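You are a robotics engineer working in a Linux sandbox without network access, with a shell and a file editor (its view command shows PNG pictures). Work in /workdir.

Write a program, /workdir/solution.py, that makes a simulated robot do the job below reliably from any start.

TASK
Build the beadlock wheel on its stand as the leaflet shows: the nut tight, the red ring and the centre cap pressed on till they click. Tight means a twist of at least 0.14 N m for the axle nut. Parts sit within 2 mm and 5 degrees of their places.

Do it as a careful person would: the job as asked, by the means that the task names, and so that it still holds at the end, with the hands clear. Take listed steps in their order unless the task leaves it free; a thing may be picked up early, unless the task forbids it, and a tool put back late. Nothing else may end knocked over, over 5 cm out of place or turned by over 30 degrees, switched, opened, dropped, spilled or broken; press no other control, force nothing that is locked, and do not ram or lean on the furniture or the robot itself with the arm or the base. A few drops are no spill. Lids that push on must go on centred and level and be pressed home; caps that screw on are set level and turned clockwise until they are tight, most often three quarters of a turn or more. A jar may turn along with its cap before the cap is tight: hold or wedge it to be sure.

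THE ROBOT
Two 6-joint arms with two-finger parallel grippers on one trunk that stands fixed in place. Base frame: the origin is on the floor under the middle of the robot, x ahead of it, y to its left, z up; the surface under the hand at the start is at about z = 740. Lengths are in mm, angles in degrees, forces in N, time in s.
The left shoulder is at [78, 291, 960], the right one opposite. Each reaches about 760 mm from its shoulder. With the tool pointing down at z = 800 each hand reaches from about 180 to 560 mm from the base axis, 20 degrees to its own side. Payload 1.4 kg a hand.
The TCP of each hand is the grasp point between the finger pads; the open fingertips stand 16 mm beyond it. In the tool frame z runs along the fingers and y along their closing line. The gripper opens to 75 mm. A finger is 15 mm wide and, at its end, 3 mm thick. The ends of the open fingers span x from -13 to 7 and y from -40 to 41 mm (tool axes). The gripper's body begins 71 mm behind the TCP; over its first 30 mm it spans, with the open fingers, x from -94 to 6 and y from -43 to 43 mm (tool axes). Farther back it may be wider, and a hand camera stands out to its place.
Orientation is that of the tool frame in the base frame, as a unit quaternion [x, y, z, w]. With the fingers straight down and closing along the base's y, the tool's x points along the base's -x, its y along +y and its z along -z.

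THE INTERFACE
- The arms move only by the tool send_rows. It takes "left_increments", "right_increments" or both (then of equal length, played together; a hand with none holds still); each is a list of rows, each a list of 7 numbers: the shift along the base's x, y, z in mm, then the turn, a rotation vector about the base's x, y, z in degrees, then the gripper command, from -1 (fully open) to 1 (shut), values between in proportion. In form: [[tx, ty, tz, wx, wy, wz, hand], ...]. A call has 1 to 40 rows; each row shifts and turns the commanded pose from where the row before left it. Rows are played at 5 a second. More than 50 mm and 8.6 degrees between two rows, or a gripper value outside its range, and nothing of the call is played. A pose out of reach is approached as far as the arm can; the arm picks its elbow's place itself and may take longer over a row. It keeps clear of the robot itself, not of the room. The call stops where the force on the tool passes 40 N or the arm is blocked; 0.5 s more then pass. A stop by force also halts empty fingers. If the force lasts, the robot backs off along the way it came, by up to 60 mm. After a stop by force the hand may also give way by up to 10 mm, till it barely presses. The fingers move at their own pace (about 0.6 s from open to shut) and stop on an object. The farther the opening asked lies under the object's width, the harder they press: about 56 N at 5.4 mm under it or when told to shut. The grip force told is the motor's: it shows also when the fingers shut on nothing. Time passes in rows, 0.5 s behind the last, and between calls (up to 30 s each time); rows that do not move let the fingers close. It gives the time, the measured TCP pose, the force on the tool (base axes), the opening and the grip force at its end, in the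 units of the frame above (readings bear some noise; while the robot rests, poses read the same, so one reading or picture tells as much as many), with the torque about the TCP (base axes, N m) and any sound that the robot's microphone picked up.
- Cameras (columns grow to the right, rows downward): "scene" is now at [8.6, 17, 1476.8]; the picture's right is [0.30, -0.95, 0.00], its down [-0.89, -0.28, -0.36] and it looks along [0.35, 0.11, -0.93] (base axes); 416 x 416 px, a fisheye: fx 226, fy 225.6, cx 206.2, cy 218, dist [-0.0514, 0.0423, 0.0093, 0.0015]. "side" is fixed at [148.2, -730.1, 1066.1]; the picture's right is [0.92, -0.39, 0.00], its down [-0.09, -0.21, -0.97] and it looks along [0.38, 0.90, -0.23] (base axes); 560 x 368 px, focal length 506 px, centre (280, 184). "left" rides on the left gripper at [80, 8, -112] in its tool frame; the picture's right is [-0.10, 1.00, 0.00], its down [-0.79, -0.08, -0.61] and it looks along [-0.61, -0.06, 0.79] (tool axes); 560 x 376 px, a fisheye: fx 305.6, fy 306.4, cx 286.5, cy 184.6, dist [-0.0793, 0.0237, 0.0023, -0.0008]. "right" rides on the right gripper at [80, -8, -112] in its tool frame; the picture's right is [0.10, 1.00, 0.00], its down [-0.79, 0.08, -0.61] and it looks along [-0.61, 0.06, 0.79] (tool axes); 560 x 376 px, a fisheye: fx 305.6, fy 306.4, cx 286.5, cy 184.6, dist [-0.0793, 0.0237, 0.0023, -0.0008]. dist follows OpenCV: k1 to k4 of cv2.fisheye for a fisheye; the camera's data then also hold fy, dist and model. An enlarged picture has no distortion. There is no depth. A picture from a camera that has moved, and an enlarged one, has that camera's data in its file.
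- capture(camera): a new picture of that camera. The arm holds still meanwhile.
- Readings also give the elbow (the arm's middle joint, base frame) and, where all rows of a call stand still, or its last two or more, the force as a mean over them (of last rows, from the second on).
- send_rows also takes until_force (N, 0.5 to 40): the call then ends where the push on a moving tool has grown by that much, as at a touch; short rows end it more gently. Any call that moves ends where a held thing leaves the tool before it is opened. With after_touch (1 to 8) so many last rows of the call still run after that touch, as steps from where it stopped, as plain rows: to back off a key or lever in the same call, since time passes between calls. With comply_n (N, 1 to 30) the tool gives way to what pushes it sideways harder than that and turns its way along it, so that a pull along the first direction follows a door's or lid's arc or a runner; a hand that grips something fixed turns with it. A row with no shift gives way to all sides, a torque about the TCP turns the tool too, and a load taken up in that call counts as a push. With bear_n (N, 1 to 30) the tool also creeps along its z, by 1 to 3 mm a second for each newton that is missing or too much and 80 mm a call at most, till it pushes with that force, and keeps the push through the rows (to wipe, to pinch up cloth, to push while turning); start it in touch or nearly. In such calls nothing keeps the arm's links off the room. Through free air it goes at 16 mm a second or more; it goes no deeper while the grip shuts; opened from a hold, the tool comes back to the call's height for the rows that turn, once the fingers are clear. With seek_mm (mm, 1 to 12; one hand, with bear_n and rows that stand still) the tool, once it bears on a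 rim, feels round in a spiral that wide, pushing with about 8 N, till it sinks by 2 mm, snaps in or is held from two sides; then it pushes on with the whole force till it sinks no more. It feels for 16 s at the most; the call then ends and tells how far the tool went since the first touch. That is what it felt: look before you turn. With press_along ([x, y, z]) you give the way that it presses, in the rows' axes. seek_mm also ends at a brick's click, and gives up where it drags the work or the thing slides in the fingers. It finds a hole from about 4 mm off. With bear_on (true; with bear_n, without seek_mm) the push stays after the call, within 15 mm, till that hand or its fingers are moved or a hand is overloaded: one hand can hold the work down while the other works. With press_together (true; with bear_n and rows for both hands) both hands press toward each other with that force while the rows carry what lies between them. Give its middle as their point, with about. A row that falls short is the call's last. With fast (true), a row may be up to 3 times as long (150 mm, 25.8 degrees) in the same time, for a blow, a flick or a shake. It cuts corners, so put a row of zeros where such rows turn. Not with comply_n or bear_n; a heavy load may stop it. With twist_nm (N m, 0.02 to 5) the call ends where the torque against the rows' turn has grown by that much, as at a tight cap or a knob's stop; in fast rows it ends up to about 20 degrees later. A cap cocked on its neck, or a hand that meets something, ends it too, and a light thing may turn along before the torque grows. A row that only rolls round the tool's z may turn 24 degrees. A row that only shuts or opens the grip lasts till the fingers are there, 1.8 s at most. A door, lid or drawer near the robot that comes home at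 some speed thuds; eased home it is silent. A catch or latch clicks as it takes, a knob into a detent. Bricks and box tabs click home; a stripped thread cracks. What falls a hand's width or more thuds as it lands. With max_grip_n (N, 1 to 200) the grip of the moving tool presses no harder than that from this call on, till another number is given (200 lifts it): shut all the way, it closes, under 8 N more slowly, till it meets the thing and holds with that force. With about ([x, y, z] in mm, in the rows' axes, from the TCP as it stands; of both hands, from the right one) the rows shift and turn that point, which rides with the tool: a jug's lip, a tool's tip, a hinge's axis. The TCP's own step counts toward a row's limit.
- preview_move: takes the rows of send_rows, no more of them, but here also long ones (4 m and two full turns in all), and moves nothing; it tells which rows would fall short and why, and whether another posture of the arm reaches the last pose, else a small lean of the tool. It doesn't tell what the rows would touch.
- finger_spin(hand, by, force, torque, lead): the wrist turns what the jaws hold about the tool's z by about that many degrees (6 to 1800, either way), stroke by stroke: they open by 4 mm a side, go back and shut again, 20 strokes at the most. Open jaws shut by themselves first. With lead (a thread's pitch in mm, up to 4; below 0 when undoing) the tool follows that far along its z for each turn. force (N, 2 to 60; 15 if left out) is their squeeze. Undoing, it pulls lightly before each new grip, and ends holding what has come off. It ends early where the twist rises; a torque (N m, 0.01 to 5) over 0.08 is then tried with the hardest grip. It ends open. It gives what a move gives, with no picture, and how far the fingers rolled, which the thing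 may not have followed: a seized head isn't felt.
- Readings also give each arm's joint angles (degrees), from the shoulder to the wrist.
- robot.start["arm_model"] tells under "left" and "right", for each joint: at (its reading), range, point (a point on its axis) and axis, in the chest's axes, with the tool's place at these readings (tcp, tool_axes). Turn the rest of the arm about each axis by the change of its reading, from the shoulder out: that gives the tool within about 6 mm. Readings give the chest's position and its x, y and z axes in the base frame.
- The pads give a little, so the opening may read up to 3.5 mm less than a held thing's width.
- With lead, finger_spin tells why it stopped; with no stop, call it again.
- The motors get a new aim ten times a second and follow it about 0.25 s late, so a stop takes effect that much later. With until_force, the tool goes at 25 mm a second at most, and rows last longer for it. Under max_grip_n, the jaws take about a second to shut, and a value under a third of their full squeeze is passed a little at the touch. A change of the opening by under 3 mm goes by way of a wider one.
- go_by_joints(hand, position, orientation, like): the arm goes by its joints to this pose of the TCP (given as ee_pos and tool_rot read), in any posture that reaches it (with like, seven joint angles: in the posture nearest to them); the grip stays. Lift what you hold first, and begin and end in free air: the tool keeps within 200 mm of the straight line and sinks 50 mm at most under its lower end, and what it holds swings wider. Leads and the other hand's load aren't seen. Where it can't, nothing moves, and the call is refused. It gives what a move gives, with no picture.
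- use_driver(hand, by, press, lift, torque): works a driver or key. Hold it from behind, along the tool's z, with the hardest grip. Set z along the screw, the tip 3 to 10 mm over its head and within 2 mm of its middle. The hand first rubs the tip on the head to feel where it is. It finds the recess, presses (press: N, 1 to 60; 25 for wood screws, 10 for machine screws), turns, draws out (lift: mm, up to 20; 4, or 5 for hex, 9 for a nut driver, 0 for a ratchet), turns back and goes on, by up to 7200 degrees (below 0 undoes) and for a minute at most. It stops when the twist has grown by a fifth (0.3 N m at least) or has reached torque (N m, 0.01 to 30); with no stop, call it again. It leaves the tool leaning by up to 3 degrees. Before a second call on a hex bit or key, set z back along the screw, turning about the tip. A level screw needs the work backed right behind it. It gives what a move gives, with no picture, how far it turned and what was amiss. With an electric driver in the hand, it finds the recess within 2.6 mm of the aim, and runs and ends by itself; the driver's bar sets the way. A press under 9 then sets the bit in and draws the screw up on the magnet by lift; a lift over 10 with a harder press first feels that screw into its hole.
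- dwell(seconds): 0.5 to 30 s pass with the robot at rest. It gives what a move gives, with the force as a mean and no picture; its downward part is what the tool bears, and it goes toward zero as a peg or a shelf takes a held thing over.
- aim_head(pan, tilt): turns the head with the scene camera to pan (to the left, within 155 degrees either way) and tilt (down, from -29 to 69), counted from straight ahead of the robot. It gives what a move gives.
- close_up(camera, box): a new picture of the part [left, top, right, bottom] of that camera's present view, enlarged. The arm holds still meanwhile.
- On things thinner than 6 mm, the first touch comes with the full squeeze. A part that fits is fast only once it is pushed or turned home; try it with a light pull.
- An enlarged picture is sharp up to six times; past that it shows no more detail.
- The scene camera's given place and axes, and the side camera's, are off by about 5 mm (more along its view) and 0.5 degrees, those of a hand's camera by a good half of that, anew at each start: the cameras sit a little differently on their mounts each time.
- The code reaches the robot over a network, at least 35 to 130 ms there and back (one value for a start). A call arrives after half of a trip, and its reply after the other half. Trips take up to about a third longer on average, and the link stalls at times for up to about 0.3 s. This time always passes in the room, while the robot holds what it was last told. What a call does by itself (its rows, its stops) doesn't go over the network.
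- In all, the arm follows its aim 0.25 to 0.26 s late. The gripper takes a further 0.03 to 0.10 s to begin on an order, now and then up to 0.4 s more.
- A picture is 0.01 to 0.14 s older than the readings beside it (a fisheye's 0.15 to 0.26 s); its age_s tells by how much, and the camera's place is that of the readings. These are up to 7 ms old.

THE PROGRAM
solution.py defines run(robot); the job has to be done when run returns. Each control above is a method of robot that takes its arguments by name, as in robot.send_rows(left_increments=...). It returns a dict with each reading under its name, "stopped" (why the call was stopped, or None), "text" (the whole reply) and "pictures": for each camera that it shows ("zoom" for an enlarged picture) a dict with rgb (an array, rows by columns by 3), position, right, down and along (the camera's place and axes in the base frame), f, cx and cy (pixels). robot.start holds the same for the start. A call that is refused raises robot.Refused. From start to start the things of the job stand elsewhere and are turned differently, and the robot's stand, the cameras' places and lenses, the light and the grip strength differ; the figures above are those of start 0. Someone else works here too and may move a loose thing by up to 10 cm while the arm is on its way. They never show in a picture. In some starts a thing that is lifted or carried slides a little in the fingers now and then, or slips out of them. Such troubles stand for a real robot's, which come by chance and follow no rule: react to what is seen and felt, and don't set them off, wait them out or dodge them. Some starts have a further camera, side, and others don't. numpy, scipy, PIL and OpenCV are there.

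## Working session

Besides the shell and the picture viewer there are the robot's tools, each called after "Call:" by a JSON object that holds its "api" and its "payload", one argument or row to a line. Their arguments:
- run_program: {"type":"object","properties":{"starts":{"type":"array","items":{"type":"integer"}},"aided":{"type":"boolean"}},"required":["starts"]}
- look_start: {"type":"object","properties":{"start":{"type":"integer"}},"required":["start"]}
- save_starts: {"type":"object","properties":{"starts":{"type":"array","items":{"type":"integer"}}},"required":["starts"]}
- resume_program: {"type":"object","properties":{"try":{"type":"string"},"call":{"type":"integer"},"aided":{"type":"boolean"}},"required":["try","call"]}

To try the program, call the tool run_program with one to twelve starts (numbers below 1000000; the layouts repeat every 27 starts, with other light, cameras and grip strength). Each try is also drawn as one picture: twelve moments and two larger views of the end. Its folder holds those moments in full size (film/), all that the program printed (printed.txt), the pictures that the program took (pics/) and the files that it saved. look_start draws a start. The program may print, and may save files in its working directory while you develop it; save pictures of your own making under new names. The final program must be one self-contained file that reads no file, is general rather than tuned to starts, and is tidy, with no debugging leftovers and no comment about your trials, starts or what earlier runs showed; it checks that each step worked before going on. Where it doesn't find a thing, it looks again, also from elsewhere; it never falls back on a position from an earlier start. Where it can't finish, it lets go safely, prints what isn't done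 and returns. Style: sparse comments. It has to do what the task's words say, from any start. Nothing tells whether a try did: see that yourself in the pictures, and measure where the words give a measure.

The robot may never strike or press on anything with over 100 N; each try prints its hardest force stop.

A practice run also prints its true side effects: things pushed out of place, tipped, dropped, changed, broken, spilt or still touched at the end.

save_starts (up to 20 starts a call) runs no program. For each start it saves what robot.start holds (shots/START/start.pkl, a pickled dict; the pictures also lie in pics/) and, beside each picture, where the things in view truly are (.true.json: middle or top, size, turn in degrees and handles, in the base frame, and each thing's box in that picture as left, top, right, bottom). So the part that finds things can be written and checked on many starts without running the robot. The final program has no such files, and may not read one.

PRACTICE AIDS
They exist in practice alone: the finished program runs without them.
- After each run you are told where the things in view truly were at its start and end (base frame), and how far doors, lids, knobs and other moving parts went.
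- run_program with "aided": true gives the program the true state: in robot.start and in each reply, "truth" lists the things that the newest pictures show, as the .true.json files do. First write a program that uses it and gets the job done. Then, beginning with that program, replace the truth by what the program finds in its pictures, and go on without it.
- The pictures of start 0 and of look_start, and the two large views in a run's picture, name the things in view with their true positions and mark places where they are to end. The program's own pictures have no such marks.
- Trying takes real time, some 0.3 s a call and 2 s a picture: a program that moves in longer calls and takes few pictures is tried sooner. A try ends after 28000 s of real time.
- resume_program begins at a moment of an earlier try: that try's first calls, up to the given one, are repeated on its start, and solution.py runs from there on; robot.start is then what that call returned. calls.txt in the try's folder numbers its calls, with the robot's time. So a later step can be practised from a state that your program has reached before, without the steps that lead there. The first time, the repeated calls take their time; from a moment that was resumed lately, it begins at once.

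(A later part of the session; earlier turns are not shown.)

Call:
{"api": "run_program", "payload": {
  "starts": [229,220,143,231,232,233,234,235,236,237,238,239]
}}

```text
start 229: the program ran to its end; ended at 788 s after 526 calls; force stops 0; side effects: none; picture: runs/052_start229/film.png
truly, at the start (base frame, mm): hexagon hub middle [209.0, -135.0, 758.0], turned 57.0 degrees; back rim half middle [477.0, 163.0, 748.0], turned 47.0 degrees; brass weight ring middle [528.0, -81.0, 753.0], turned 79.0 degrees; crawler tyre middle [615.0, 14.0, 762.0], turned -163.0 degrees; front rim half middle [392.0, -193.0, 753.0], turned 35.0 degrees; axle nut middle [415.0, 125.0, 748.0], turned -81.0 degrees; beadlock ring middle [280.0, 8.0, 743.0], turned 49.0 degrees; centre cap middle [313.0, 112.0, 745.0], turned -76.0 degrees; door lever middle [467.0, 483.0, 1021.0], turned to -0.0 degrees (shut 0.0, open 40.0); printed bumper middle [131.0, -251.0, 749.0], turned -51.0 degrees; door middle [263.0, 687.0, 999.0], turned to 0.0 degrees (shut 0.0, open 100.0); wheel leaflet middle [560.0, -321.0, 873.0], turned -131.0 degrees; wheel stand middle [410.0, -35.0, 776.0], turned -135.0 degrees; brown mailer left lid wing middle [92.0, -490.0, 741.0], turned to 0.0 degrees (shut 90.0, open 0.0)
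truly, at the end (base frame, mm): hexagon hub middle [391.0, 11.0, 784.0], turned -105.0 degrees; back rim half middle [391.0, 11.0, 765.0], turned 71.0 degrees; brass weight ring middle [391.0, 12.0, 782.0], turned 125.0 degrees; crawler tyre middle [391.0, 11.0, 781.0], turned 177.0 degrees; front rim half middle [391.0, 12.0, 796.0], turned 75.0 degrees; axle nut middle [391.0, 11.0, 810.0], turned -164.0 degrees; beadlock ring middle [391.0, 12.0, 808.0], turned -66.0 degrees; centre cap middle [391.0, 11.0, 819.0], turned -66.0 degrees; printed bumper middle [131.0, -251.0, 749.0], turned -51.0 degrees; door lever middle [467.0, 483.0, 1021.0], turned to -0.0 degrees (shut 0.0, open 40.0); brown mailer left lid wing middle [92.0, -490.0, 741.0], turned to 0.0 degrees (shut 90.0, open 0.0); door middle [263.0, 687.0, 999.0], turned to 0.0 degrees (shut 0.0, open 100.0); wheel leaflet middle [560.0, -321.0, 873.0], turned -131.0 degrees; brown mailer lid middle [22.0, -560.0, 741.0], turned to -0.0 degrees (shut 90.0, open 0.0); brown mailer back wall middle [-33.0, -504.0, 741.0], turned to -0.0 degrees (shut 90.0, open 0.0); brown mailer tuck flap middle [75.0, -613.0, 741.0], turned to -0.0 degrees (shut 90.0, open 0.0)
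truly, parts that move: door lever turns from 0 (shut) to 40 (open) degrees: -0 at the start, -0 to -0 on the way, -0 at the end; door turns from 0 (shut) to 100 (open) degrees: 0 at the start, 0 to 0 on the way, 0 at the end; brown mailer left lid wing turns from 90 (shut) to 0 (open) degrees: 0 at the start, 0 to 0 on the way, 0 at the end; brown mailer lid turns from 90 (shut) to 0 (open) degrees: -0 at the start, -0 to -0 on the way, -0 at the end; brown mailer back wall turns from 90 (shut) to 0 (open) degrees: -0 at the start, -0 to -0 on the way, -0 at the end; brown mailer tuck flap turns from 90 (shut) to 0 (open) degrees: -0 at the start, -0 to -0 on the way, -0 at the end; brown mailer front wall turns from 90 (shut) to 0 (open) degrees: 0 at the start, 0 to 0 on the way, 0 at the end
The wheel is built.

start 220: the program ran to its end; ended at 704 s after 466 calls; force stops 0; side effects: none; picture: runs/052_start220/film.png
truly, at the start (base frame, mm): hexagon hub middle [409.0, 69.0, 758.0], turned 83.0 degrees; back rim half middle [526.0, 205.0, 748.0], turned -118.0 degrees; brass weight ring middle [474.0, 121.0, 753.0], turned 23.0 degrees; crawler tyre middle [679.0, -3.0, 762.0], turned -142.0 degrees; front rim half middle [384.0, -154.0, 753.0], turned 124.0 degrees; axle nut middle [250.0, -172.0, 748.0], turned 52.0 degrees; beadlock ring middle [520.0, -164.0, 743.0], turned 139.0 degrees; centre cap middle [291.0, -13.0, 745.0], turned 57.0 degrees; door middle [334.0, 687.0, 999.0], turned to 0.0 degrees (shut 0.0, open 100.0); printed bumper middle [202.0, -251.0, 749.0], turned -51.0 degrees; door lever middle [538.0, 483.0, 1021.0], turned to -0.0 degrees (shut 0.0, open 40.0); wheel stand middle [481.0, -35.0, 776.0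], turned -135.0 degrees; wheel leaflet middle [650.0, -277.0, 873.0], turned -136.0 degrees; brown mailer left inner wall middle [108.0, -319.0, 741.0], turned to -0.0 degrees (shut 90.0, open 0.0); brown mailer left lid wing middle [163.0, -490.0, 741.0], turned to 0.0 degrees (shut 90.0, open 0.0)
truly, at the end (base frame, mm): hexagon hub middle [481.0, -36.0, 784.0], turned -49.0 degrees; back rim half middle [481.0, -36.0, 765.0], turned 67.0 degrees; brass weight ring middle [481.0, -36.0, 782.0], turned -128.0 degrees; crawler tyre middle [480.0, -36.0, 781.0], turned 20.0 degrees; front rim half middle [480.0, -36.0, 796.0], turned 131.0 degrees; axle nut middle [480.0, -36.0, 810.0], turned 62.0 degrees; beadlock ring middle [480.0, -36.0, 808.0], turned 153.0 degrees; centre cap middle [480.0, -36.0, 819.0], turned 23.0 degrees; printed bumper middle [202.0, -251.0, 749.0], turned -51.0 degrees; brown mailer left lid wing middle [163.0, -490.0, 741.0], turned to 0.0 degrees (shut 90.0, open 0.0); brown mailer back wall middle [37.0, -504.0, 741.0], turned to -0.0 degrees (shut 90.0, open 0.0); brown mailer middle [-20.0, -447.0, 741.0], turned -135.0 degrees; brown mailer lid middle [93.0, -560.0, 741.0], turned to -0.0 degrees (shut 90.0, open 0.0); door lever middle [538.0, 483.0, 1021.0], turned to -0.0 degrees (shut 0.0, open 40.0); brown mailer tuck flap middle [146.0, -613.0, 741.0], turned to -0.0 degrees (shut 90.0, open 0.0); brown mailer front wall middle [-77.0, -390.0, 741.0], turned to 0.0 degrees (shut 90.0, open 0.0)
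truly, parts that move: door turns from 0 (shut) to 100 (open) degrees: 0 at the start, 0 to 0 on the way, 0 at the end; door lever turns from 0 (shut) to 40 (open) degrees: -0 at the start, -0 to -0 on the way, -0 at the end; brown mailer left inner wall turns from 90 (shut) to 0 (open) degrees: -0 at the start, -0 to -0 on the way, -0 at the end; brown mailer left lid wing turns from 90 (shut) to 0 (open) degrees: 0 at the start, 0 to 0 on the way, 0 at the end; brown mailer back wall turns from 90 (shut) to 0 (open) degrees: -0 at the start, -0 to -0 on the way, -0 at the end; brown mailer lid turns from 90 (shut) to 0 (open) degrees: -0 at the start, -0 to -0 on the way, -0 at the end; brown mailer front wall turns from 90 (shut) to 0 (open) degrees: 0 at the start, 0 to 0 on the way, 0 at the end; brown mailer tuck flap turns from 90 (shut) to 0 (open) degrees: -0 at the start, -0 to -0 on the way, -0 at the end
The wheel is built.

start 143: the program ran to its end; ended at 815 s after 557 calls; force stops 0; side effects: none; picture: runs/052_start143/film.png
truly, at the start (base frame, mm): hexagon hub middle [314.0, -200.0, 758.0], turned 93.0 degrees; back rim half middle [566.0, 71.0, 748.0], turned 0.0 degrees; brass weight ring middle [431.0, -27.0, 753.0], turned 107.0 degrees; crawler tyre middle [717.0, -43.0, 762.0], turned -49.0 degrees; front rim half middle [450.0, -158.0, 753.0], turned 134.0 degrees; axle nut middle [677.0, -154.0, 748.0], turned 44.0 degrees; beadlock ring middle [460.0, -293.0, 743.0], turned 138.0 degrees; centre cap middle [340.0, -150.0, 745.0], turned 173.0 degrees; printed bumper middle [272.0, -322.0, 749.0], turned -51.0 degrees; door middle [404.0, 617.0, 999.0], turned to 0.0 degrees (shut 0.0, open 100.0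); brown mailer left inner wall middle [179.0, -389.0, 741.0], turned to -0.0 degrees (shut 90.0, open 0.0); door lever middle [609.0, 412.0, 1021.0], turned to -0.0 degrees (shut 0.0, open 40.0); brown mailer left wall top middle [157.0, -412.0, 741.0], turned to -0.0 degrees (shut 90.0, open 0.0); brown mailer left outer wall middle [134.0, -435.0, 741.0], turned to -0.0 degrees (shut 90.0, open 0.0); brown mailer left back ear middle [183.0, -498.0, 741.0], turned to 0.0 degrees (shut 90.0, open 0.0); wheel stand middle [552.0, -106.0, 776.0], turned -135.0 degrees
truly, at the end (base frame, mm): hexagon hub middle [551.0, -106.0, 784.0], turned 106.0 degrees; back rim half middle [551.0, -106.0, 765.0], turned 41.0 degrees; brass weight ring middle [551.0, -106.0, 782.0], turned 174.0 degrees; crawler tyre middle [551.0, -106.0, 781.0], turned -6.0 degrees; front rim half middle [551.0, -107.0, 796.0], turned -136.0 degrees; axle nut middle [551.0, -106.0, 810.0], turned -91.0 degrees; beadlock ring middle [551.0, -107.0, 808.0], turned 158.0 degrees; centre cap middle [551.0, -106.0, 819.0], turned 166.0 degrees; printed bumper middle [272.0, -322.0, 749.0], turned -51.0 degrees; brown mailer left inner wall middle [179.0, -389.0, 741.0], turned to -0.0 degrees (shut 90.0, open 0.0); brown mailer left wall top middle [157.0, -412.0, 741.0], turned to -0.0 degrees (shut 90.0, open 0.0); brown mailer left outer wall middle [134.0, -435.0, 741.0], turned to -0.0 degrees (shut 90.0, open 0.0); brown mailer left back ear middle [183.0, -498.0, 741.0], turned to 0.0 degrees (shut 90.0, open 0.0); brown mailer left lid wing middle [233.0, -561.0, 741.0], turned to 0.0 degrees (shut 90.0, open 0.0); brown mailer middle [51.0, -518.0, 741.0], turned -135.0 degrees; brown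 mailer front wall middle [-6.0, -461.0, 741.0], turned to 0.0 degrees (shut 90.0, open 0.0)
truly, parts that move: door turns from 0 (shut) to 100 (open) degrees: 0 at the start, 0 to 0 on the way, 0 at the end; brown mailer left inner wall turns from 90 (shut) to 0 (open) degrees: -0 at the start, -0 to -0 on the way, -0 at the end; door lever turns from 0 (shut) to 40 (open) degrees: -0 at the start, -0 to -0 on the way, -0 at the end; brown mailer left wall top turns from 90 (shut) to 0 (open) degrees: -0 at the start, -0 to -0 on the way, -0 at the end; brown mailer left outer wall turns from 90 (shut) to 0 (open) degrees: -0 at the start, -0 to -0 on the way, -0 at the end; brown mailer left back ear turns from 90 (shut) to 0 (open) degrees: 0 at the start, 0 to 0 on the way, 0 at the end; brown mailer left lid wing turns from 90 (shut) to 0 (open) degrees: 0 at the start, 0 to 0 on the way, 0 at the end; brown mailer front wall turns from 90 (shut) to 0 (open) degrees: 0 at the start, 0 to 0 on the way, 0 at the end
The wheel is built.

start 231: the program ran to its end; ended at 690 s after 466 calls; force stops 0; side effects: none; picture: runs/052_start231/film.png
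truly, at the start (base frame, mm): hexagon hub middle [494.0, 189.0, 758.0], turned -135.0 degrees; back rim half middle [352.0, 89.0, 748.0], turned 46.0 degrees; brass weight ring middle [255.0, 59.0, 753.0], turned -13.0 degrees; crawler tyre middle [571.0, 51.0, 762.0], turned -98.0 degrees; front rim half middle [348.0, -203.0, 753.0], turned 1.0 degrees; axle nut middle [293.0, -85.0, 748.0], turned 38.0 degrees; beadlock ring middle [208.0, -98.0, 743.0], turned 150.0 degrees; centre cap middle [460.0, 140.0, 745.0], turned 48.0 degrees; wheel stand middle [410.0, -35.0, 776.0], turned -135.0 degrees; printed bumper middle [131.0, -251.0, 749.0], turned -51.0 degrees; door lever middle [467.0, 483.0, 1021.0], turned to -0.0 degrees (shut 0.0, open 40.0); wheel leaflet middle [588.0, -285.0, 873.0], turned -139.0 degrees
truly, at the end (base frame, mm): hexagon hub middle [410.0, -36.0, 784.0], turned 124.0 degrees; back rim half middle [410.0, -36.0, 765.0], turned -60.0 degrees; brass weight ring middle [410.0, -36.0, 782.0], turned -128.0 degrees; crawler tyre middle [410.0, -36.0, 781.0], turned -137.0 degrees; front rim half middle [410.0, -36.0, 796.0], turned -59.0 degrees; axle nut middle [410.0, -35.0, 810.0], turned -44.0 degrees; beadlock ring middle [410.0, -36.0, 808.0], turned -152.0 degrees; centre cap middle [410.0, -35.0, 819.0], turned 26.0 degrees; printed bumper middle [131.0, -251.0, 749.0], turned -51.0 degrees; door lever middle [467.0, 483.0, 1021.0], turned to -0.0 degrees (shut 0.0, open 40.0); brown mailer left lid wing middle [92.0, -490.0, 741.0], turned to 0.0 degrees (shut 90.0, open 0.0); door middle [263.0, 687.0, 999.0], turned to 0.0 degrees (shut 0.0, open 100.0); brown mailer lid middle [22.0, -560.0, 741.0], turned to -0.0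 degrees (shut 90.0, open 0.0); brown mailer back wall middle [-33.0, -504.0, 741.0], turned to -0.0 degrees (shut 90.0, open 0.0); brown mailer tuck flap middle [75.0, -613.0, 741.0], turned to -0.0 degrees (shut 90.0, open 0.0); brown mailer middle [-91.0, -447.0, 741.0], turned -135.0 degrees
truly, parts that move: door lever turns from 0 (shut) to 40 (open) degrees: -0 at the start, -0 to -0 on the way, -0 at the end; door turns from 0 (shut) to 100 (open) degrees: 0 at the start, 0 to 0 on the way, 0 at the end; brown mailer lid turns from 90 (shut) to 0 (open) degrees: -0 at the start, -0 to -0 on the way, -0 at the end; brown mailer back wall turns from 90 (shut) to 0 (open) degrees: -0 at the start, -0 to -0 on the way, -0 at the end; brown mailer tuck flap turns from 90 (shut) to 0 (open) degrees: -0 at the start, -0 to -0 on the way, -0 at the end; brown mailer front wall turns from 90 (shut) to 0 (open) degrees: 0 at the start, 0 to 0 on the way, 0 at the end; brown mailer left lid wing turns from 90 (shut) to 0 (open) degrees: 0 at the start, 0 to 0 on the way, 0 at the end
The wheel is built.

start 232: the program ran to its end; ended at 650 s after 436 calls; force stops 0; side effects: none; picture: runs/052_start232/film.png
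truly, at the start (base frame, mm): hexagon hub middle [311.0, 55.0, 758.0], turned -11.0 degrees; back rim half middle [515.0, 283.0, 748.0], turned 17.0 degrees; brass weight ring middle [462.0, 197.0, 753.0], turned -122.0 degrees; crawler tyre middle [612.0, 133.0, 762.0], turned -71.0 degrees; front rim half middle [414.0, -96.0, 753.0], turned 25.0 degrees; axle nut middle [368.0, 7.0, 748.0], turned -91.0 degrees; beadlock ring middle [274.0, -122.0, 743.0], turned -118.0 degrees; centre cap middle [443.0, 132.0, 745.0], turned 110.0 degrees; printed bumper middle [202.0, -180.0, 749.0], turned -51.0 degrees; wheel stand middle [481.0, 35.0, 776.0], turned -135.0 degrees; brown mailer left inner wall middle [108.0, -248.0, 741.0], turned to -0.0 degrees (shut 90.0, open 0.0); wheel leaflet middle [595.0, -239.0, 873.0], turned -138.0 degrees; brown mailer left lid wing middle [163.0, -420.0, 741.0], turned to 0.0 degrees (shut 90.0, open 0.0); door lever middle [538.0, 554.0, 1021.0], turned to -0.0 degrees (shut 0.0, open 40.0)
truly, at the end (base frame, mm): hexagon hub middle [481.0, 35.0, 784.0], turned -83.0 degrees; back rim half middle [481.0, 35.0, 765.0], turned -147.0 degrees; brass weight ring middle [481.0, 35.0, 782.0], turned 101.0 degrees; crawler tyre middle [481.0, 35.0, 781.0], turned 136.0 degrees; front rim half middle [481.0, 35.0, 796.0], turned -86.0 degrees; axle nut middle [481.0, 35.0, 810.0], turned -144.0 degrees; beadlock ring middle [481.0, 35.0, 808.0], turned -72.0 degrees; centre cap middle [481.0, 35.0, 819.0], turned 133.0 degrees; brown mailer left lid wing middle [163.0, -420.0, 741.0], turned to 0.0 degrees (shut 90.0, open 0.0); brown mailer left inner wall middle [108.0, -248.0, 741.0], turned to -0.0 degrees (shut 90.0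, open 0.0); printed bumper middle [202.0, -180.0, 749.0], turned -51.0 degrees; brown mailer lid middle [93.0, -489.0, 741.0], turned to -0.0 degrees (shut 90.0, open 0.0); brown mailer back wall middle [37.0, -433.0, 741.0], turned to -0.0 degrees (shut 90.0, open 0.0); brown mailer tuck flap middle [146.0, -542.0, 741.0], turned to -0.0 degrees (shut 90.0, open 0.0); brown mailer middle [-20.0, -376.0, 741.0], turned -135.0 degrees; brown mailer front wall middle [-77.0, -319.0, 741.0], turned to 0.0 degrees (shut 90.0, open 0.0)
truly, parts that move: brown mailer left inner wall turns from 90 (shut) to 0 (open) degrees: -0 at the start, -0 to -0 on the way, -0 at the end; brown mailer left lid wing turns from 90 (shut) to 0 (open) degrees: 0 at the start, 0 to 0 on the way, 0 at the end; door lever turns from 0 (shut) to 40 (open) degrees: -0 at the start, -0 to -0 on the way, -0 at the end; brown mailer lid turns from 90 (shut) to 0 (open) degrees: -0 at the start, -0 to -0 on the way, -0 at the end; brown mailer tuck flap turns from 90 (shut) to 0 (open) degrees: -0 at the start, -0 to -0 on the way, -0 at the end; brown mailer front wall turns from 90 (shut) to 0 (open) degrees: 0 at the start, 0 to 0 on the way, 0 at the end; brown mailer left back ear turns from 90 (shut) to 0 (open) degrees: 0 at the start, 0 to 0 on the way, 0 at the end; brown mailer left wall top turns from 90 (shut) to 0 (open) degrees: -0 at the start, -0 to -0 on the way, -0 at the end
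The wheel is built.

start 233: the program ran to its end; ended at 714 s after 471 calls; force stops 0; side effects: none; picture: runs/052_start233/film.png
truly, at the start (base frame, mm): hexagon hub middle [478.0, 648.0, 758.0], turned 65.0 degrees; back rim half middle [206.0, 579.0, 748.0], turned -2.0 degrees; brass weight ring middle [212.0, 435.0, 753.0], turned -135.0 degrees; crawler tyre middle [404.0, 555.0, 762.0], turned -100.0 degrees; front rim half middle [397.0, 280.0, 753.0], turned 40.0 degrees; axle nut middle [250.0, 279.0, 748.0], turned -142.0 degrees; beadlock ring middle [303.0, 153.0, 743.0], turned 15.0 degrees; centre cap middle [282.0, 225.0, 745.0], turned 132.0 degrees; printed bumper middle [320.0, 65.0, 749.0], turned -6.0 degrees; brown mailer left inner wall middle [302.0, -49.0, 741.0], turned to -0.0 degrees (shut 90.0, open 0.0); brown mailer left wall top middle [302.0, -80.0, 741.0], turned to -0.0 degrees (shut 90.0, open 0.0); wheel stand middle [365.0, 415.0, 776.0], turned -90.0 degrees; brown mailer left outer wall middle [302.0, -113.0, 741.0], turned to -0.0 degrees (shut 90.0, open 0.0); brown mailer left front ear middle [223.0, -123.0, 741.0], turned to -0.0 degrees (shut 90.0, open 0.0); brown mailer left back ear middle [381.0, -123.0, 741.0], turned to 0.0 degrees (shut 90.0, open 0.0); brown mailer left lid wing middle [462.0, -132.0, 741.0], turned to 0.0 degrees (shut 90.0, open 0.0)
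truly, at the end (base frame, mm): hexagon hub middle [366.0, 415.0, 784.0], turned 180.0 degrees; back rim half middle [366.0, 415.0, 765.0], turned 55.0 degrees; brass weight ring middle [365.0, 415.0, 782.0], turned 102.0 degrees; crawler tyre middle [366.0, 415.0, 781.0], turned -59.0 degrees; front rim half middle [366.0, 415.0, 796.0], turned 178.0 degrees; axle nut middle [365.0, 415.0, 810.0], turned -113.0 degrees; beadlock ring middle [366.0, 415.0, 808.0], turned 67.0 degrees; centre cap middle [365.0, 415.0, 819.0], turned -158.0 degrees; brown mailer right front ear middle [223.0, -337.0, 741.0], turned to -0.0 degrees (shut 90.0, open 0.0); brown mailer right outer wall middle [302.0, -348.0, 741.0], turned to -0.0 degrees (shut 90.0, open 0.0); brown mailer front wall middle [222.0, -230.0, 741.0], turned to 0.0 degrees (shut 90.0, open 0.0); brown mailer right wall top middle [302.0, -380.0, 741.0], turned to -0.0 degrees (shut 90.0, open 0.0); brown mailer middle [302.0, -230.0, 741.0], turned -90.0 degrees; brown mailer right inner wall middle [302.0, -411.0, 741.0], turned to -0.0 degrees (shut 90.0, open 0.0); wheel stand middle [365.0, 415.0, 776.0], turned -90.0 degrees; brown mailer right back ear middle [381.0, -338.0, 741.0], turned to 0.0 degrees (shut 90.0, open 0.0)
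truly, parts that move: brown mailer left inner wall turns from 90 (shut) to 0 (open) degrees: -0 at the start, -0 to -0 on the way, -0 at the end; brown mailer left wall top turns from 90 (shut) to 0 (open) degrees: -0 at the start, -0 to -0 on the way, -0 at the end; brown mailer left outer wall turns from 90 (shut) to 0 (open) degrees: -0 at the start, -0 to -0 on the way, -0 at the end; brown mailer left front ear turns from 90 (shut) to 0 (open) degrees: -0 at the start, -0 to -0 on the way, -0 at the end; brown mailer left back ear turns from 90 (shut) to 0 (open) degrees: 0 at the start, 0 to 0 on the way, 0 at the end; brown mailer left lid wing turns from 90 (shut) to 0 (open) degrees: 0 at the start, 0 to 0 on the way, 0 at the end; brown mailer right front ear turns from 90 (shut) to 0 (open) degrees: -0 at the start, -0 to -0 on the way, -0 at the end; brown mailer front wall turns from 90 (shut) to 0 (open) degrees: 0 at the start, 0 to 0 on the way, 0 at the end
The wheel is built.

start 234: the program ran to its end; ended at 780 s after 533 calls; force stops 0; side effects: none; picture: runs/052_start234/film.png
truly, at the start (base frame, mm): hexagon hub middle [578.0, 157.0, 758.0], turned 36.0 degrees; back rim half middle [573.0, 276.0, 748.0], turned -100.0 degrees; brass weight ring middle [392.0, 0.0, 753.0], turned -130.0 degrees; crawler tyre middle [700.0, 114.0, 762.0], turned 158.0 degrees; front rim half middle [458.0, 190.0, 753.0], turned 52.0 degrees; axle nut middle [309.0, -13.0, 748.0], turned -77.0 degrees; beadlock ring middle [375.0, -164.0, 743.0], turned -118.0 degrees; centre cap middle [470.0, -78.0, 745.0], turned -126.0 degrees; printed bumper middle [272.0, -180.0, 749.0], turned -51.0 degrees; brown mailer left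 inner wall middle [179.0, -248.0, 741.0], turned to -0.0 degrees (shut 90.0, open 0.0); brown mailer left wall top middle [157.0, -270.0, 741.0], turned to -0.0 degrees (shut 90.0, open 0.0); brown mailer left outer wall middle [134.0, -293.0, 741.0], turned to -0.0 degrees (shut 90.0, open 0.0); wheel stand middle [552.0, 35.0, 776.0], turned -135.0 degrees; brown mailer left back ear middle [183.0, -356.0, 741.0], turned to 0.0 degrees (shut 90.0, open 0.0); brown mailer left lid wing middle [233.0, -420.0, 741.0], turned to 0.0 degrees (shut 90.0, open 0.0); brown mailer back wall middle [108.0, -433.0, 741.0], turned to -0.0 degrees (shut 90.0, open 0.0)
truly, at the end (base frame, mm): hexagon hub middle [551.0, 35.0, 784.0], turned -91.0 degrees; back rim half middle [551.0, 35.0, 765.0], turned 84.0 degrees; brass weight ring middle [551.0, 35.0, 782.0], turned 108.0 degrees; crawler tyre middle [551.0, 35.0, 781.0], turned -3.0 degrees; front rim half middle [551.0, 35.0, 796.0], turned -92.0 degrees; axle nut middle [552.0, 35.0, 810.0], turned -97.0 degrees; beadlock ring middle [551.0, 35.0, 808.0], turned -91.0 degrees; centre cap middle [552.0, 35.0, 819.0], turned -112.0 degrees; brown mailer left back ear middle [183.0, -356.0, 741.0], turned to 0.0 degrees (shut 90.0, open 0.0); brown mailer left wall top middle [157.0, -270.0, 741.0], turned to -0.0 degrees (shut 90.0, open 0.0); brown mailer left outer wall middle [134.0, -293.0, 741.0], turned to -0.0 degrees (shut 90.0, open 0.0); brown mailer left inner wall middle [179.0, -248.0, 741.0], turned to -0.0 degrees (shut 90.0, open 0.0); brown mailer left lid wing middle [233.0, -420.0, 741.0], turned to 0.0 degrees (shut 90.0, open 0.0); brown mailer back wall middle [108.0, -433.0, 741.0], turned to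 -0.0 degrees (shut 90.0, open 0.0); printed bumper middle [272.0, -180.0, 749.0], turned -51.0 degrees; brown mailer lid middle [164.0, -489.0, 741.0], turned to -0.0 degrees (shut 90.0, open 0.0)
truly, parts that move: brown mailer left inner wall turns from 90 (shut) to 0 (open) degrees: -0 at the start, -0 to -0 on the way, -0 at the end; brown mailer left wall top turns from 90 (shut) to 0 (open) degrees: -0 at the start, -0 to -0 on the way, -0 at the end; brown mailer left outer wall turns from 90 (shut) to 0 (open) degrees: -0 at the start, -0 to -0 on the way, -0 at the end; brown mailer left back ear turns from 90 (shut) to 0 (open) degrees: 0 at the start, 0 to 0 on the way, 0 at the end; brown mailer left lid wing turns from 90 (shut) to 0 (open) degrees: 0 at the start, 0 to 0 on the way, 0 at the end; brown mailer back wall turns from 90 (shut) to 0 (open) degrees: -0 at the start, -0 to -0 on the way, -0 at the end; brown mailer lid turns from 90 (shut) to 0 (open) degrees: -0 at the start, -0 to -0 on the way, -0 at the end; door lever turns from 0 (shut) to 40 (open) degrees: -0 at the start, -0 to -0 on the way, -0 at the end
The wheel is built.

start 235: the program ran to its end; ended at 316 s after 291 calls; force stops 0; side effects: none; picture: runs/052_start235/film.png
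truly, at the start (base frame, mm): hexagon hub middle [578.0, 187.0, 758.0], turned -48.0 degrees; back rim half middle [345.0, -63.0, 748.0], turned -11.0 degrees; brass weight ring middle [246.0, -103.0, 753.0], turned -162.0 degrees; crawler tyre middle [656.0, 103.0, 762.0], turned -134.0 degrees; front rim half middle [329.0, 119.0, 753.0], turned -113.0 degrees; axle nut middle [532.0, -52.0, 748.0], turned 89.0 degrees; beadlock ring middle [417.0, -208.0, 743.0], turned -26.0 degrees; centre cap middle [471.0, 196.0, 745.0], turned 144.0 degrees; printed bumper middle [202.0, -180.0, 749.0], turned -51.0 degrees; wheel stand middle [481.0, 35.0, 776.0], turned -135.0 degrees; brown mailer left inner wall middle [108.0, -248.0, 741.0], turned to -0.0 degrees (shut 90.0, open 0.0); brown mailer left lid wing middle [163.0, -420.0, 741.0], turned to 0.0 degrees (shut 90.0, open 0.0); wheel leaflet middle [699.0, -173.0, 873.0], turned -136.0 degrees
truly, at the end (base frame, mm): hexagon hub middle [578.0, 187.0, 758.0], turned -48.0 degrees; back rim half middle [345.0, -63.0, 748.0], turned -11.0 degrees; brass weight ring middle [246.0, -103.0, 753.0], turned -162.0 degrees; crawler tyre middle [656.0, 103.0, 762.0], turned -134.0 degrees; front rim half middle [329.0, 119.0, 753.0], turned -113.0 degrees; axle nut middle [532.0, -52.0, 748.0], turned 89.0 degrees; beadlock ring middle [417.0, -208.0, 743.0], turned -26.0 degrees; centre cap middle [471.0, 196.0, 745.0], turned 144.0 degrees; brown mailer left lid wing middle [163.0, -420.0, 741.0], turned to 0.0 degrees (shut 90.0, open 0.0); brown mailer left inner wall middle [108.0, -248.0, 741.0], turned to -0.0 degrees (shut 90.0, open 0.0); printed bumper middle [202.0, -180.0, 749.0], turned -51.0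 degrees; brown mailer lid middle [93.0, -489.0, 741.0], turned to -0.0 degrees (shut 90.0, open 0.0); brown mailer back wall middle [37.0, -433.0, 741.0], turned to -0.0 degrees (shut 90.0, open 0.0); brown mailer tuck flap middle [146.0, -542.0, 741.0], turned to -0.0 degrees (shut 90.0, open 0.0); brown mailer middle [-20.0, -376.0, 741.0], turned -135.0 degrees; mailer leaflet middle [275.0, -671.0, 873.0], turned -135.0 degrees
truly, parts that move: brown mailer left inner wall turns from 90 (shut) to 0 (open) degrees: -0 at the start, -0 to -0 on the way, -0 at the end; brown mailer left lid wing turns from 90 (shut) to 0 (open) degrees: 0 at the start, 0 to 0 on the way, 0 at the end; door lever turns from 0 (shut) to 40 (open) degrees: -0 at the start, -0 to -0 on the way, -0 at the end; door turns from 0 (shut) to 100 (open) degrees: 0 at the start, 0 to 0 on the way, 0 at the end; brown mailer lid turns from 90 (shut) to 0 (open) degrees: -0 at the start, -0 to -0 on the way, -0 at the end; brown mailer tuck flap turns from 90 (shut) to 0 (open) degrees: -0 at the start, -0 to -0 on the way, -0 at the end; brown mailer front wall turns from 90 (shut) to 0 (open) degrees: 0 at the start, 0 to 0 on the way, 0 at the end; brown mailer left back ear turns from 90 (shut) to 0 (open) degrees: 0 at the start, 0 to 0 on the way, 0 at the end
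Not done: hub, back rim half, tyre, brass ring, front rim half, nut, red ring, cap (the back rim half is nowhere to be seen).

start 236: the program ran to its end; ended at 697 s after 471 calls; force stops 0; side effects: none; picture: runs/052_start236/film.png
truly, at the start (base frame, mm): hexagon hub middle [413.0, 204.0, 758.0], turned 123.0 degrees; back rim half middle [431.0, 107.0, 748.0], turned 143.0 degrees; brass weight ring middle [340.0, 82.0, 753.0], turned 19.0 degrees; crawler tyre middle [536.0, 37.0, 762.0], turned -147.0 degrees; front rim half middle [348.0, -174.0, 753.0], turned -11.0 degrees; axle nut middle [444.0, -143.0, 748.0], turned 143.0 degrees; beadlock ring middle [261.0, -96.0, 743.0], turned -74.0 degrees; centre cap middle [195.0, 2.0, 745.0], turned -28.0 degrees; wheel stand middle [410.0, -35.0, 776.0], turned -135.0 degrees; printed bumper middle [131.0, -251.0, 749.0], turned -51.0 degrees; wheel leaflet middle [575.0, -237.0, 873.0], turned -145.0 degrees; door lever middle [467.0, 483.0, 1021.0], turned to -0.0 degrees (shut 0.0, open 40.0)
truly, at the end (base frame, mm): hexagon hub middle [410.0, -36.0, 784.0], turned -57.0 degrees; back rim half middle [410.0, -36.0, 765.0], turned -1.0 degrees; brass weight ring middle [410.0, -35.0, 782.0], turned -136.0 degrees; crawler tyre middle [410.0, -36.0, 781.0], turned 38.0 degrees; front rim half middle [410.0, -36.0, 796.0], turned -118.0 degrees; axle nut middle [410.0, -35.0, 810.0], turned 95.0 degrees; beadlock ring middle [410.0, -36.0, 808.0], turned -112.0 degrees; centre cap middle [410.0, -35.0, 819.0], turned 34.0 degrees; printed bumper middle [131.0, -251.0, 749.0], turned -51.0 degrees; door lever middle [467.0, 483.0, 1021.0], turned to -0.0 degrees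 (shut 0.0, open 40.0); brown mailer left lid wing middle [92.0, -490.0, 741.0], turned to 0.0 degrees (shut 90.0, open 0.0); door middle [263.0, 687.0, 999.0], turned to 0.0 degrees (shut 0.0, open 100.0); brown mailer lid middle [22.0, -560.0, 741.0], turned to -0.0 degrees (shut 90.0, open 0.0); brown mailer back wall middle [-33.0, -504.0, 741.0], turned to -0.0 degrees (shut 90.0, open 0.0); brown mailer tuck flap middle [75.0, -613.0, 741.0], turned to -0.0 degrees (shut 90.0, open 0.0); brown mailer middle [-91.0, -447.0, 741.0], turned -135.0 degrees
truly, parts that move: door lever turns from 0 (shut) to 40 (open) degrees: -0 at the start, -0 to -0 on the way, -0 at the end; door turns from 0 (shut) to 100 (open) degrees: 0 at the start, 0 to 0 on the way, 0 at the end; brown mailer left lid wing turns from 90 (shut) to 0 (open) degrees: 0 at the start, 0 to 0 on the way, 0 at the end; brown mailer lid turns from 90 (shut) to 0 (open) degrees: -0 at the start, -0 to -0 on the way, -0 at the end; brown mailer back wall turns from 90 (shut) to 0 (open) degrees: -0 at the start, -0 to -0 on the way, -0 at the end; brown mailer tuck flap turns from 90 (shut) to 0 (open) degrees: -0 at the start, -0 to -0 on the way, -0 at the end; brown mailer front wall turns from 90 (shut) to 0 (open) degrees: 0 at the start, 0 to 0 on the way, 0 at the end
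The wheel is built.

start 237: the program ran to its end; ended at 657 s after 459 calls; force stops 0; side effects: none; picture: runs/052_start237/film.png
truly, at the start (base frame, mm): hexagon hub middle [386.0, 124.0, 758.0], turned -167.0 degrees; back rim half middle [494.0, 194.0, 748.0], turned 41.0 degrees; brass weight ring middle [357.0, 66.0, 753.0], turned -132.0 degrees; crawler tyre middle [612.0, 128.0, 762.0], turned -176.0 degrees; front rim half middle [358.0, -73.0, 753.0], turned 68.0 degrees; axle nut middle [295.0, 104.0, 748.0], turned 125.0 degrees; beadlock ring middle [255.0, 37.0, 743.0], turned -23.0 degrees; centre cap middle [390.0, -203.0, 745.0], turned -57.0 degrees; printed bumper middle [202.0, -180.0, 749.0], turned -51.0 degrees; wheel stand middle [481.0, 35.0, 776.0], turned -135.0 degrees; brown mailer left inner wall middle [108.0, -248.0, 741.0], turned to -0.0 degrees (shut 90.0, open 0.0); wheel leaflet middle [669.0, -207.0, 873.0], turned -131.0 degrees; brown mailer left lid wing middle [163.0, -420.0, 741.0], turned to 0.0 degrees (shut 90.0, open 0.0); door lever middle [538.0, 554.0, 1021.0], turned to -0.0 degrees (shut 0.0, open 40.0)
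truly, at the end (base frame, mm): hexagon hub middle [481.0, 35.0, 784.0], turned -135.0 degrees; back rim half middle [481.0, 35.0, 765.0], turned 41.0 degrees; brass weight ring middle [480.0, 35.0, 782.0], turned -111.0 degrees; crawler tyre middle [481.0, 35.0, 781.0], turned 146.0 degrees; front rim half middle [481.0, 35.0, 796.0], turned 104.0 degrees; axle nut middle [481.0, 35.0, 810.0], turned 78.0 degrees; beadlock ring middle [481.0, 35.0, 808.0], turned 28.0 degrees; centre cap middle [481.0, 35.0, 819.0], turned 25.0 degrees; brown mailer left lid wing middle [163.0, -420.0, 741.0], turned to 0.0 degrees (shut 90.0, open 0.0); printed bumper middle [202.0, -180.0, 749.0], turned -51.0 degrees; brown mailer lid middle [93.0, -489.0, 741.0], turned to -0.0 degrees (shut 90.0, open 0.0); brown mailer back wall middle [37.0, -433.0, 741.0], turned to -0.0 degrees (shut 90.0, open 0.0); brown mailer tuck flap middle [146.0, -542.0, 741.0], turned to -0.0 degrees (shut 90.0, open 0.0); brown mailer middle [-20.0, -376.0, 741.0], turned -135.0 degrees; mailer leaflet middle [275.0, -671.0, 873.0], turned -135.0 degrees; brown mailer front wall middle [-77.0, -319.0, 741.0], turned to 0.0 degrees (shut 90.0, open 0.0)
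truly, parts that move: brown mailer left inner wall turns from 90 (shut) to 0 (open) degrees: -0 at the start, -0 to -0 on the way, -0 at the end; brown mailer left lid wing turns from 90 (shut) to 0 (open) degrees: 0 at the start, 0 to 0 on the way, 0 at the end; door lever turns from 0 (shut) to 40 (open) degrees: -0 at the start, -0 to -0 on the way, -0 at the end; door turns from 0 (shut) to 100 (open) degrees: 0 at the start, 0 to 0 on the way, 0 at the end; brown mailer lid turns from 90 (shut) to 0 (open) degrees: -0 at the start, -0 to -0 on the way, -0 at the end; brown mailer tuck flap turns from 90 (shut) to 0 (open) degrees: -0 at the start, -0 to -0 on the way, -0 at the end; brown mailer front wall turns from 90 (shut) to 0 (open) degrees: 0 at the start, 0 to 0 on the way, 0 at the end; brown mailer left back ear turns from 90 (shut) to 0 (open) degrees: 0 at the start, 0 to 0 on the way, 0 at the end
The wheel is built.

start 238: the program ran to its end; ended at 833 s after 523 calls; force stops 0; side effects: none; picture: runs/052_start238/film.png
truly, at the start (base frame, mm): hexagon hub middle [597.0, -124.0, 758.0], turned 75.0 degrees; back rim half middle [541.0, 33.0, 748.0], turned 73.0 degrees; brass weight ring middle [527.0, -178.0, 753.0], turned 85.0 degrees; crawler tyre middle [659.0, -40.0, 762.0], turned 108.0 degrees; front rim half middle [305.0, -286.0, 753.0], turned -6.0 degrees; axle nut middle [347.0, -223.0, 748.0], turned -106.0 degrees; beadlock ring middle [347.0, 0.0, 743.0], turned 138.0 degrees; centre cap middle [221.0, -114.0, 745.0], turned 78.0 degrees; wheel stand middle [445.0, -71.0, 776.0], turned -135.0 degrees; printed bumper middle [166.0, -286.0, 749.0], turned -51.0 degrees; wheel leaflet middle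 [633.0, -333.0, 873.0], turned -136.0 degrees; brown mailer left lid wing middle [127.0, -526.0, 741.0], turned to 0.0 degrees (shut 90.0, open 0.0)
truly, at the end (base frame, mm): hexagon hub middle [445.0, -71.0, 784.0], turned -144.0 degrees; back rim half middle [445.0, -71.0, 765.0], turned 152.0 degrees; brass weight ring middle [445.0, -71.0, 782.0], turned -140.0 degrees; crawler tyre middle [445.0, -71.0, 781.0], turned -162.0 degrees; front rim half middle [445.0, -71.0, 796.0], turned 155.0 degrees; axle nut middle [446.0, -71.0, 810.0], turned -156.0 degrees; beadlock ring middle [445.0, -71.0, 808.0], turned 168.0 degrees; centre cap middle [446.0, -71.0, 819.0], turned 140.0 degrees; printed bumper middle [166.0, -286.0, 749.0], turned -51.0 degrees; door lever middle [503.0, 448.0, 1021.0], turned to -0.0 degrees (shut 0.0, open 40.0); brown mailer left back ear middle [77.0, -462.0, 741.0], turned to 0.0 degrees (shut 90.0, open 0.0); brown mailer left lid wing middle [127.0, -526.0, 741.0], turned to 0.0 degrees (shut 90.0, open 0.0); door middle [298.0, 652.0, 999.0], turned to 0.0 degrees (shut 0.0, open 100.0); brown mailer back wall middle [2.0, -539.0, 741.0], turned to -0.0 degrees (shut 90.0, open 0.0); brown mailer lid middle [58.0, -595.0, 741.0], turned to -0.0 degrees (shut 90.0, open 0.0); brown mailer middle [-55.0, -482.0, 741.0], turned -135.0 degrees
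truly, parts that move: brown mailer left lid wing turns from 90 (shut) to 0 (open) degrees: 0 at the start, 0 to 0 on the way, 0 at the end; door lever turns from 0 (shut) to 40 (open) degrees: -0 at the start, -0 to -0 on the way, -0 at the end; door turns from 0 (shut) to 100 (open) degrees: 0 at the start, 0 to 0 on the way, 0 at the end; brown mailer back wall turns from 90 (shut) to 0 (open) degrees: -0 at the start, -0 to -0 on the way, -0 at the end; brown mailer lid turns from 90 (shut) to 0 (open) degrees: -0 at the start, -0 to -0 on the way, -0 at the end; brown mailer front wall turns from 90 (shut) to 0 (open) degrees: 0 at the start, 0 to 0 on the way, 0 at the end; brown mailer tuck flap turns from 90 (shut) to 0 (open) degrees: -0 at the start, -0 to -0 on the way, -0 at the end; brown mailer left inner wall turns from 90 (shut) to 0 (open) degrees: -0 at the start, -0 to -0 on the way, -0 at the end
The wheel is built.

start 239: the program ran to its end; ended at 795 s after 532 calls; force stops 0; side effects: none; picture: runs/052_start239/film.png
truly, at the start (base frame, mm): hexagon hub middle [209.0, 9.0, 758.0], turned -139.0 degrees; back rim half middle [556.0, 168.0, 748.0], turned -150.0 degrees; brass weight ring middle [323.0, 6.0, 753.0], turned -66.0 degrees; crawler tyre middle [664.0, 99.0, 762.0], turned 27.0 degrees; front rim half middle [428.0, 185.0, 753.0], turned -87.0 degrees; axle nut middle [624.0, -30.0, 748.0], turned 155.0 degrees; beadlock ring middle [426.0, -72.0, 743.0], turned -131.0 degrees; centre cap middle [477.0, -148.0, 745.0], turned -77.0 degrees; printed bumper middle [202.0, -180.0, 749.0], turned -51.0 degrees; wheel stand middle [481.0, 35.0, 776.0], turned -135.0 degrees; brown mailer left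 inner wall middle [108.0, -248.0, 741.0], turned to -0.0 degrees (shut 90.0, open 0.0); brown mailer left lid wing middle [163.0, -420.0, 741.0], turned to 0.0 degrees (shut 90.0, open 0.0); wheel leaflet middle [696.0, -150.0, 873.0], turned -137.0 degrees; door lever middle [538.0, 554.0, 1021.0], turned to -0.0 degrees (shut 0.0, open 40.0)
truly, at the end (base frame, mm): hexagon hub middle [481.0, 35.0, 784.0], turned -153.0 degrees; back rim half middle [481.0, 35.0, 765.0], turned -37.0 degrees; brass weight ring middle [481.0, 35.0, 782.0], turned 68.0 degrees; crawler tyre middle [481.0, 35.0, 781.0], turned 92.0 degrees; front rim half middle [481.0, 35.0, 796.0], turned 27.0 degrees; axle nut middle [481.0, 35.0, 810.0], turned -167.0 degrees; beadlock ring middle [481.0, 35.0, 808.0], turned -133.0 degrees; centre cap middle [481.0, 35.0, 819.0], turned -60.0 degrees; brown mailer left lid wing middle [163.0, -420.0, 741.0], turned to 0.0 degrees (shut 90.0, open 0.0); brown mailer left inner wall middle [108.0, -248.0, 741.0], turned to -0.0 degrees (shut 90.0, open 0.0); printed bumper middle [202.0, -180.0, 749.0], turned -51.0 degrees; brown mailer lid middle [93.0, -489.0, 741.0], turned to -0.0 degrees (shut 90.0, open 0.0); brown mailer back wall middle [37.0, -433.0, 741.0], turned to -0.0 degrees (shut 90.0, open 0.0); brown mailer tuck flap middle [146.0, -542.0, 741.0], turned to -0.0 degrees (shut 90.0, open 0.0); brown mailer middle [-20.0, -376.0, 741.0], turned -135.0 degrees; mailer leaflet middle [275.0, -671.0, 873.0], turned -135.0 degrees
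truly, parts that move: brown mailer left inner wall turns from 90 (shut) to 0 (open) degrees: -0 at the start, -0 to -0 on the way, -0 at the end; brown mailer left lid wing turns from 90 (shut) to 0 (open) degrees: 0 at the start, 0 to 0 on the way, 0 at the end; door lever turns from 0 (shut) to 40 (open) degrees: -0 at the start, -0 to -0 on the way, -0 at the end; door turns from 0 (shut) to 100 (open) degrees: 0 at the start, 0 to 0 on the way, 0 at the end; brown mailer lid turns from 90 (shut) to 0 (open) degrees: -0 at the start, -0 to -0 on the way, -0 at the end; brown mailer tuck flap turns from 90 (shut) to 0 (open) degrees: -0 at the start, -0 to -0 on the way, -0 at the end; brown mailer front wall turns from 90 (shut) to 0 (open) degrees: 0 at the start, 0 to 0 on the way, 0 at the end; brown mailer back wall turns from 90 (shut) to 0 (open) degrees: -0 at the start, -0 to -0 on the way, -0 at the end
The wheel is built.
```

```bash
cd /workdir; cut -c1-170 runs/052_start235/log.txt | grep -v "   fix" | head -70; ls runs/052_start235 | head -30
```

```text
survey -44.5 [474.4   37.13 740.  ] -44.46 0.65
    [ 413.11 -206.25  740.  ] 0.85
    [525.53 -49.07 740.  ] 0.67
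    [325.3  -58.79 740.  ] 0.56
    [ 245.09 -103.61  740.  ] 0.45
    [322.46 119.26 740.  ] 0.7
    [642.13  79.03 740.  ] 0.12
    [463.2 197.  740. ] 0.77
    [567.39 188.34 740.  ] 0.51
fingers [ 2.57 -1.99 -2.88] 0.91
anchor [ 3.77  9.68 -3.04 -1.58  0.27  2.05] [14.71  7.12  0.  ] -44.3 0.6
fingers [ 0.53 -1.4   1.49] 0.83
anchor [-2.96 -4.2  -3.73  0.32 -1.78  4.35] [ 0.14  0.51 -0.  ] -44.41 0.58
look round [474.54  37.64 740.  ] [600.39  69.99 740.  ] 0.12
look round [445.85  65.15 740.  ] [573.97  84.91 740.  ] 0.08
look round [538.63 -25.91 740.  ] [596.4   73.82 740.  ] 0.11
look round [353.07 156.21 740.  ] [446.03 123.75 740.  ] 0.06
look round [536.91 157.93 740.  ] [636.56 131.18 740.  ] 0.16
look round [629.69  66.87 740.  ] [653.18 142.55 740.  ] 0.17
look round [444.13 248.99 740.  ] [560.73 274.1  740.  ] 0.07
look round [354.79 -27.63 740.  ] [403.78  80.   740.  ] 0.08
look round [ 447.57 -118.69  740.  ] [ 424.67 -154.2   740.  ] 0.06
look round [262.01  63.43 740.  ] [386.83 101.62 740.  ] 0.04
look round [627.97 250.71 740.  ] [637.95 128.91 740.  ] 0.15
look round [535.19 341.77 740.  ] [596.96 437.55 740.  ] 0.14
look round [ 263.73 -120.41  740.  ] [ 186.57 -144.27  740.  ] 0.15
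look round [720.75 159.65 740.  ] [654.79 133.52 740.  ] 0.12
WEAK FIX 0.5
look round [ 356.51 -211.47  740.  ] [ 424.57 -125.47  740.  ] 0.07
look round [170.95 -29.35 740.  ] [ 188.99 -147.91  740.  ] 0.16
WEAK FIX 0.44
   locate [ 412.81 -206.93  740.  ] -0.0 0.0 0.68 True
   locate [526.51 -49.18 740.  ] -0.0 0.0 0.6 True
   locate [325.76 -40.31 740.  ] 0.0 0.0 0.32 False
   locate [ 243.4  -113.45  740.  ] 58.44 0.0 0.19 False
   locate [321.97 119.83 740.  ] 7.62 0.0 0.71 True
   locate [463.14 198.13 740.  ] -0.0 0.0 0.72 True
   locate [569.21 190.13 740.  ] 71.97 0.0 0.48 True
look round [474.54  37.64 740.  ] [492.35 -64.64 740.  ] 0.08
look round [445.85  65.15 740.  ] [399.65  -9.13 740.  ] 0.06
look round [538.63 -25.91 740.  ] [497.66 -70.59 740.  ] 0.09
look round [536.91 157.93 740.  ] [622.78 109.97 740.  ] 0.17
look round [354.79 -27.63 740.  ] [246.41 -74.72 740.  ] 0.15
look round [ 447.57 -118.69  740.  ] [497.48 -70.45 740.  ] 0.08
look round [445.85  65.15 740.  ] [545.02 -18.83 740.  ] 0.08
look round [538.63 -25.91 740.  ] [648.35  26.02 740.  ] 0.09
look round [629.69  66.87 740.  ] [629.37 100.64 740.  ] 0.13
look round [536.91 157.93 740.  ] [637.72 134.74 740.  ] 0.15
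look round [627.97 250.71 740.  ] [697.44 175.61 740.  ] 0.1
look round [535.19 341.77 740.  ] [600.66 438.26 740.  ] 0.15
look round [354.79 -27.63 740.  ] [411.21 -25.58 740.  ] 0.06
look round [ 263.73 -120.41  740.  ] [ 240.82 -102.35  740.  ] 0.6
   locate [ 240.74 -102.74  740.  ] -0.0 0.0 0.72 True
look round [474.54  37.64 740.  ] [586.96  89.6  740.  ] 0.09
look round [445.85  65.15 740.  ] [552.48  12.3  740.  ] 0.04
look round [538.63 -25.91 740.  ] [553.05  12.11 740.  ] 0.04
look round [536.91 157.93 740.  ] [611.86  91.43 740.  ] 0.22
look round [354.79 -27.63 740.  ] [395.24  66.56 740.  ] 0.05
look round [629.69  66.87 740.  ] [626.15 106.32 740.  ] 0.18
look round [ 447.57 -118.69  740.  ] [ 465.51 -207.51  740.  ] 0.04
look round [ 356.51 -211.47  740.  ] [ 225.54 -204.75  740.  ] 0.06
look round [353.07 156.21 740.  ] [386.33 169.3  740.  ] 0.06
look round [444.13 248.99 740.  ] [535.86 338.82 740.  ] 0.03
look round [262.01  63.43 740.  ] [389.79  61.37 740.  ] 0.05
look round [627.97 250.71 740.  ] [633.9  126.75 740.  ] 0.18
look round [535.19 341.77 740.  ] [493.37 305.21 740.  ] 0.04
look round [ 263.73 -120.41  740.  ] [ 215.73 -229.8   740.  ] 0.06
look round [720.75 159.65 740.  ] [631.52 126.76 740.  ] 0.16
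look round [170.95 -29.35 740.  ] [ 90.31 -80.21 740.  ] 0.06
WEAK FIX 0.41
01_locate.png
02_locate.png
03_locate.png
04_locate.png
05_locate.png
06_locate.png
07_locate.png
08_locate.png
09_locate.png
10_locate.png
11_locate.png
12_locate.png
13_locate.png
14_locate.png
15_locate.png
calls.txt
dump.pkl
film
film.png
log.txt
pics
printed.txt
solution.py
```

```bash
cd /workdir && grep -nE "=====|MISHAP|RECOVER|find stand|STOPPED|look round" runs/052_start229/log.txt | cut -c1-150; for d in runs/052_*; do echo $d $(grep -c MISHAP $d/log.txt) $(grep -c thud $d/log.txt); grep MISHAP $d/log.txt | cut -c1-100; done
```

```text
14:===== hub 0.0 ('sim 31 real 74 cpu 12', {'aim_head': (2, 1), 'capture': (2, 3), 'close_up': (22, 28), 'send_rows': (7, 13)})
86:===== back rim half 0.0 ('sim 130 real 222 cpu 27', {'aim_head': (2, 1), 'capture': (2, 3), 'close_up': (44, 65), 'send_rows': (50, 88)})
152:===== tyre 0.0 ('sim 186 real 316 cpu 38', {'aim_head': (2, 1), 'capture': (2, 3), 'close_up': (60, 92), 'send_rows': (74, 132)})
209:===== brass ring 0.0 ('sim 240 real 415 cpu 48', {'aim_head': (2, 1), 'capture': (2, 3), 'close_up': (77, 129), 'send_rows': (97, 172)})
264:===== front rim half 0.0 ('sim 287 real 494 cpu 56', {'aim_head': (2, 1), 'capture': (2, 3), 'close_up': (91, 152), 'send_rows': (119, 207)})
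331:===== nut 0.0 ('sim 338 real 595 cpu 69', {'aim_head': (2, 1), 'capture': (2, 3), 'close_up': (110, 180), 'send_rows': (143, 247)})
424:===== red ring 0.0 ('sim 568 real 1050 cpu 83', {'aim_head': (2, 1), 'capture': (2, 3), 'close_up': (130, 212), 'send_rows': (246, 653)})
449:MISHAP StandLost('the stand is not where it was')
450:RECOVER [410.51 -35.39 831.17] 56.7
456:find stand [-19.8   46.16  -0.    -0.     0.    -2.99] 0.5
524:===== cap 0.0 ('sim 731 real 1329 cpu 112', {'aim_head': (2, 1), 'capture': (2, 3), 'close_up': (159, 257), 'send_rows': (321, 849)})
584:===== ('sim 788 real 1406 cpu 122', {'aim_head': (2, 1), 'capture': (2, 3), 'close_up': (175, 275), 'send_rows': (347, 896)})
runs/052_start143 1 0
MISHAP Slipped('a part slipped out of the right hand')
runs/052_start220 1 0
MISHAP Slipped('a part slipped out of the right hand')
runs/052_start229 1 0
MISHAP StandLost('the stand is not where it was')
runs/052_start231 0 0
runs/052_start232 1 0
MISHAP Slipped('a part slipped out of the left hand')
runs/052_start233 0 0
runs/052_start234 0 0
runs/052_start235 0 0
runs/052_start236 0 0
runs/052_start237 0 0
runs/052_start238 1 0
MISHAP Slipped('a part slipped out of the right hand')
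runs/052_start239 1 0
MISHAP Slipped('a part slipped out of the left hand')
```

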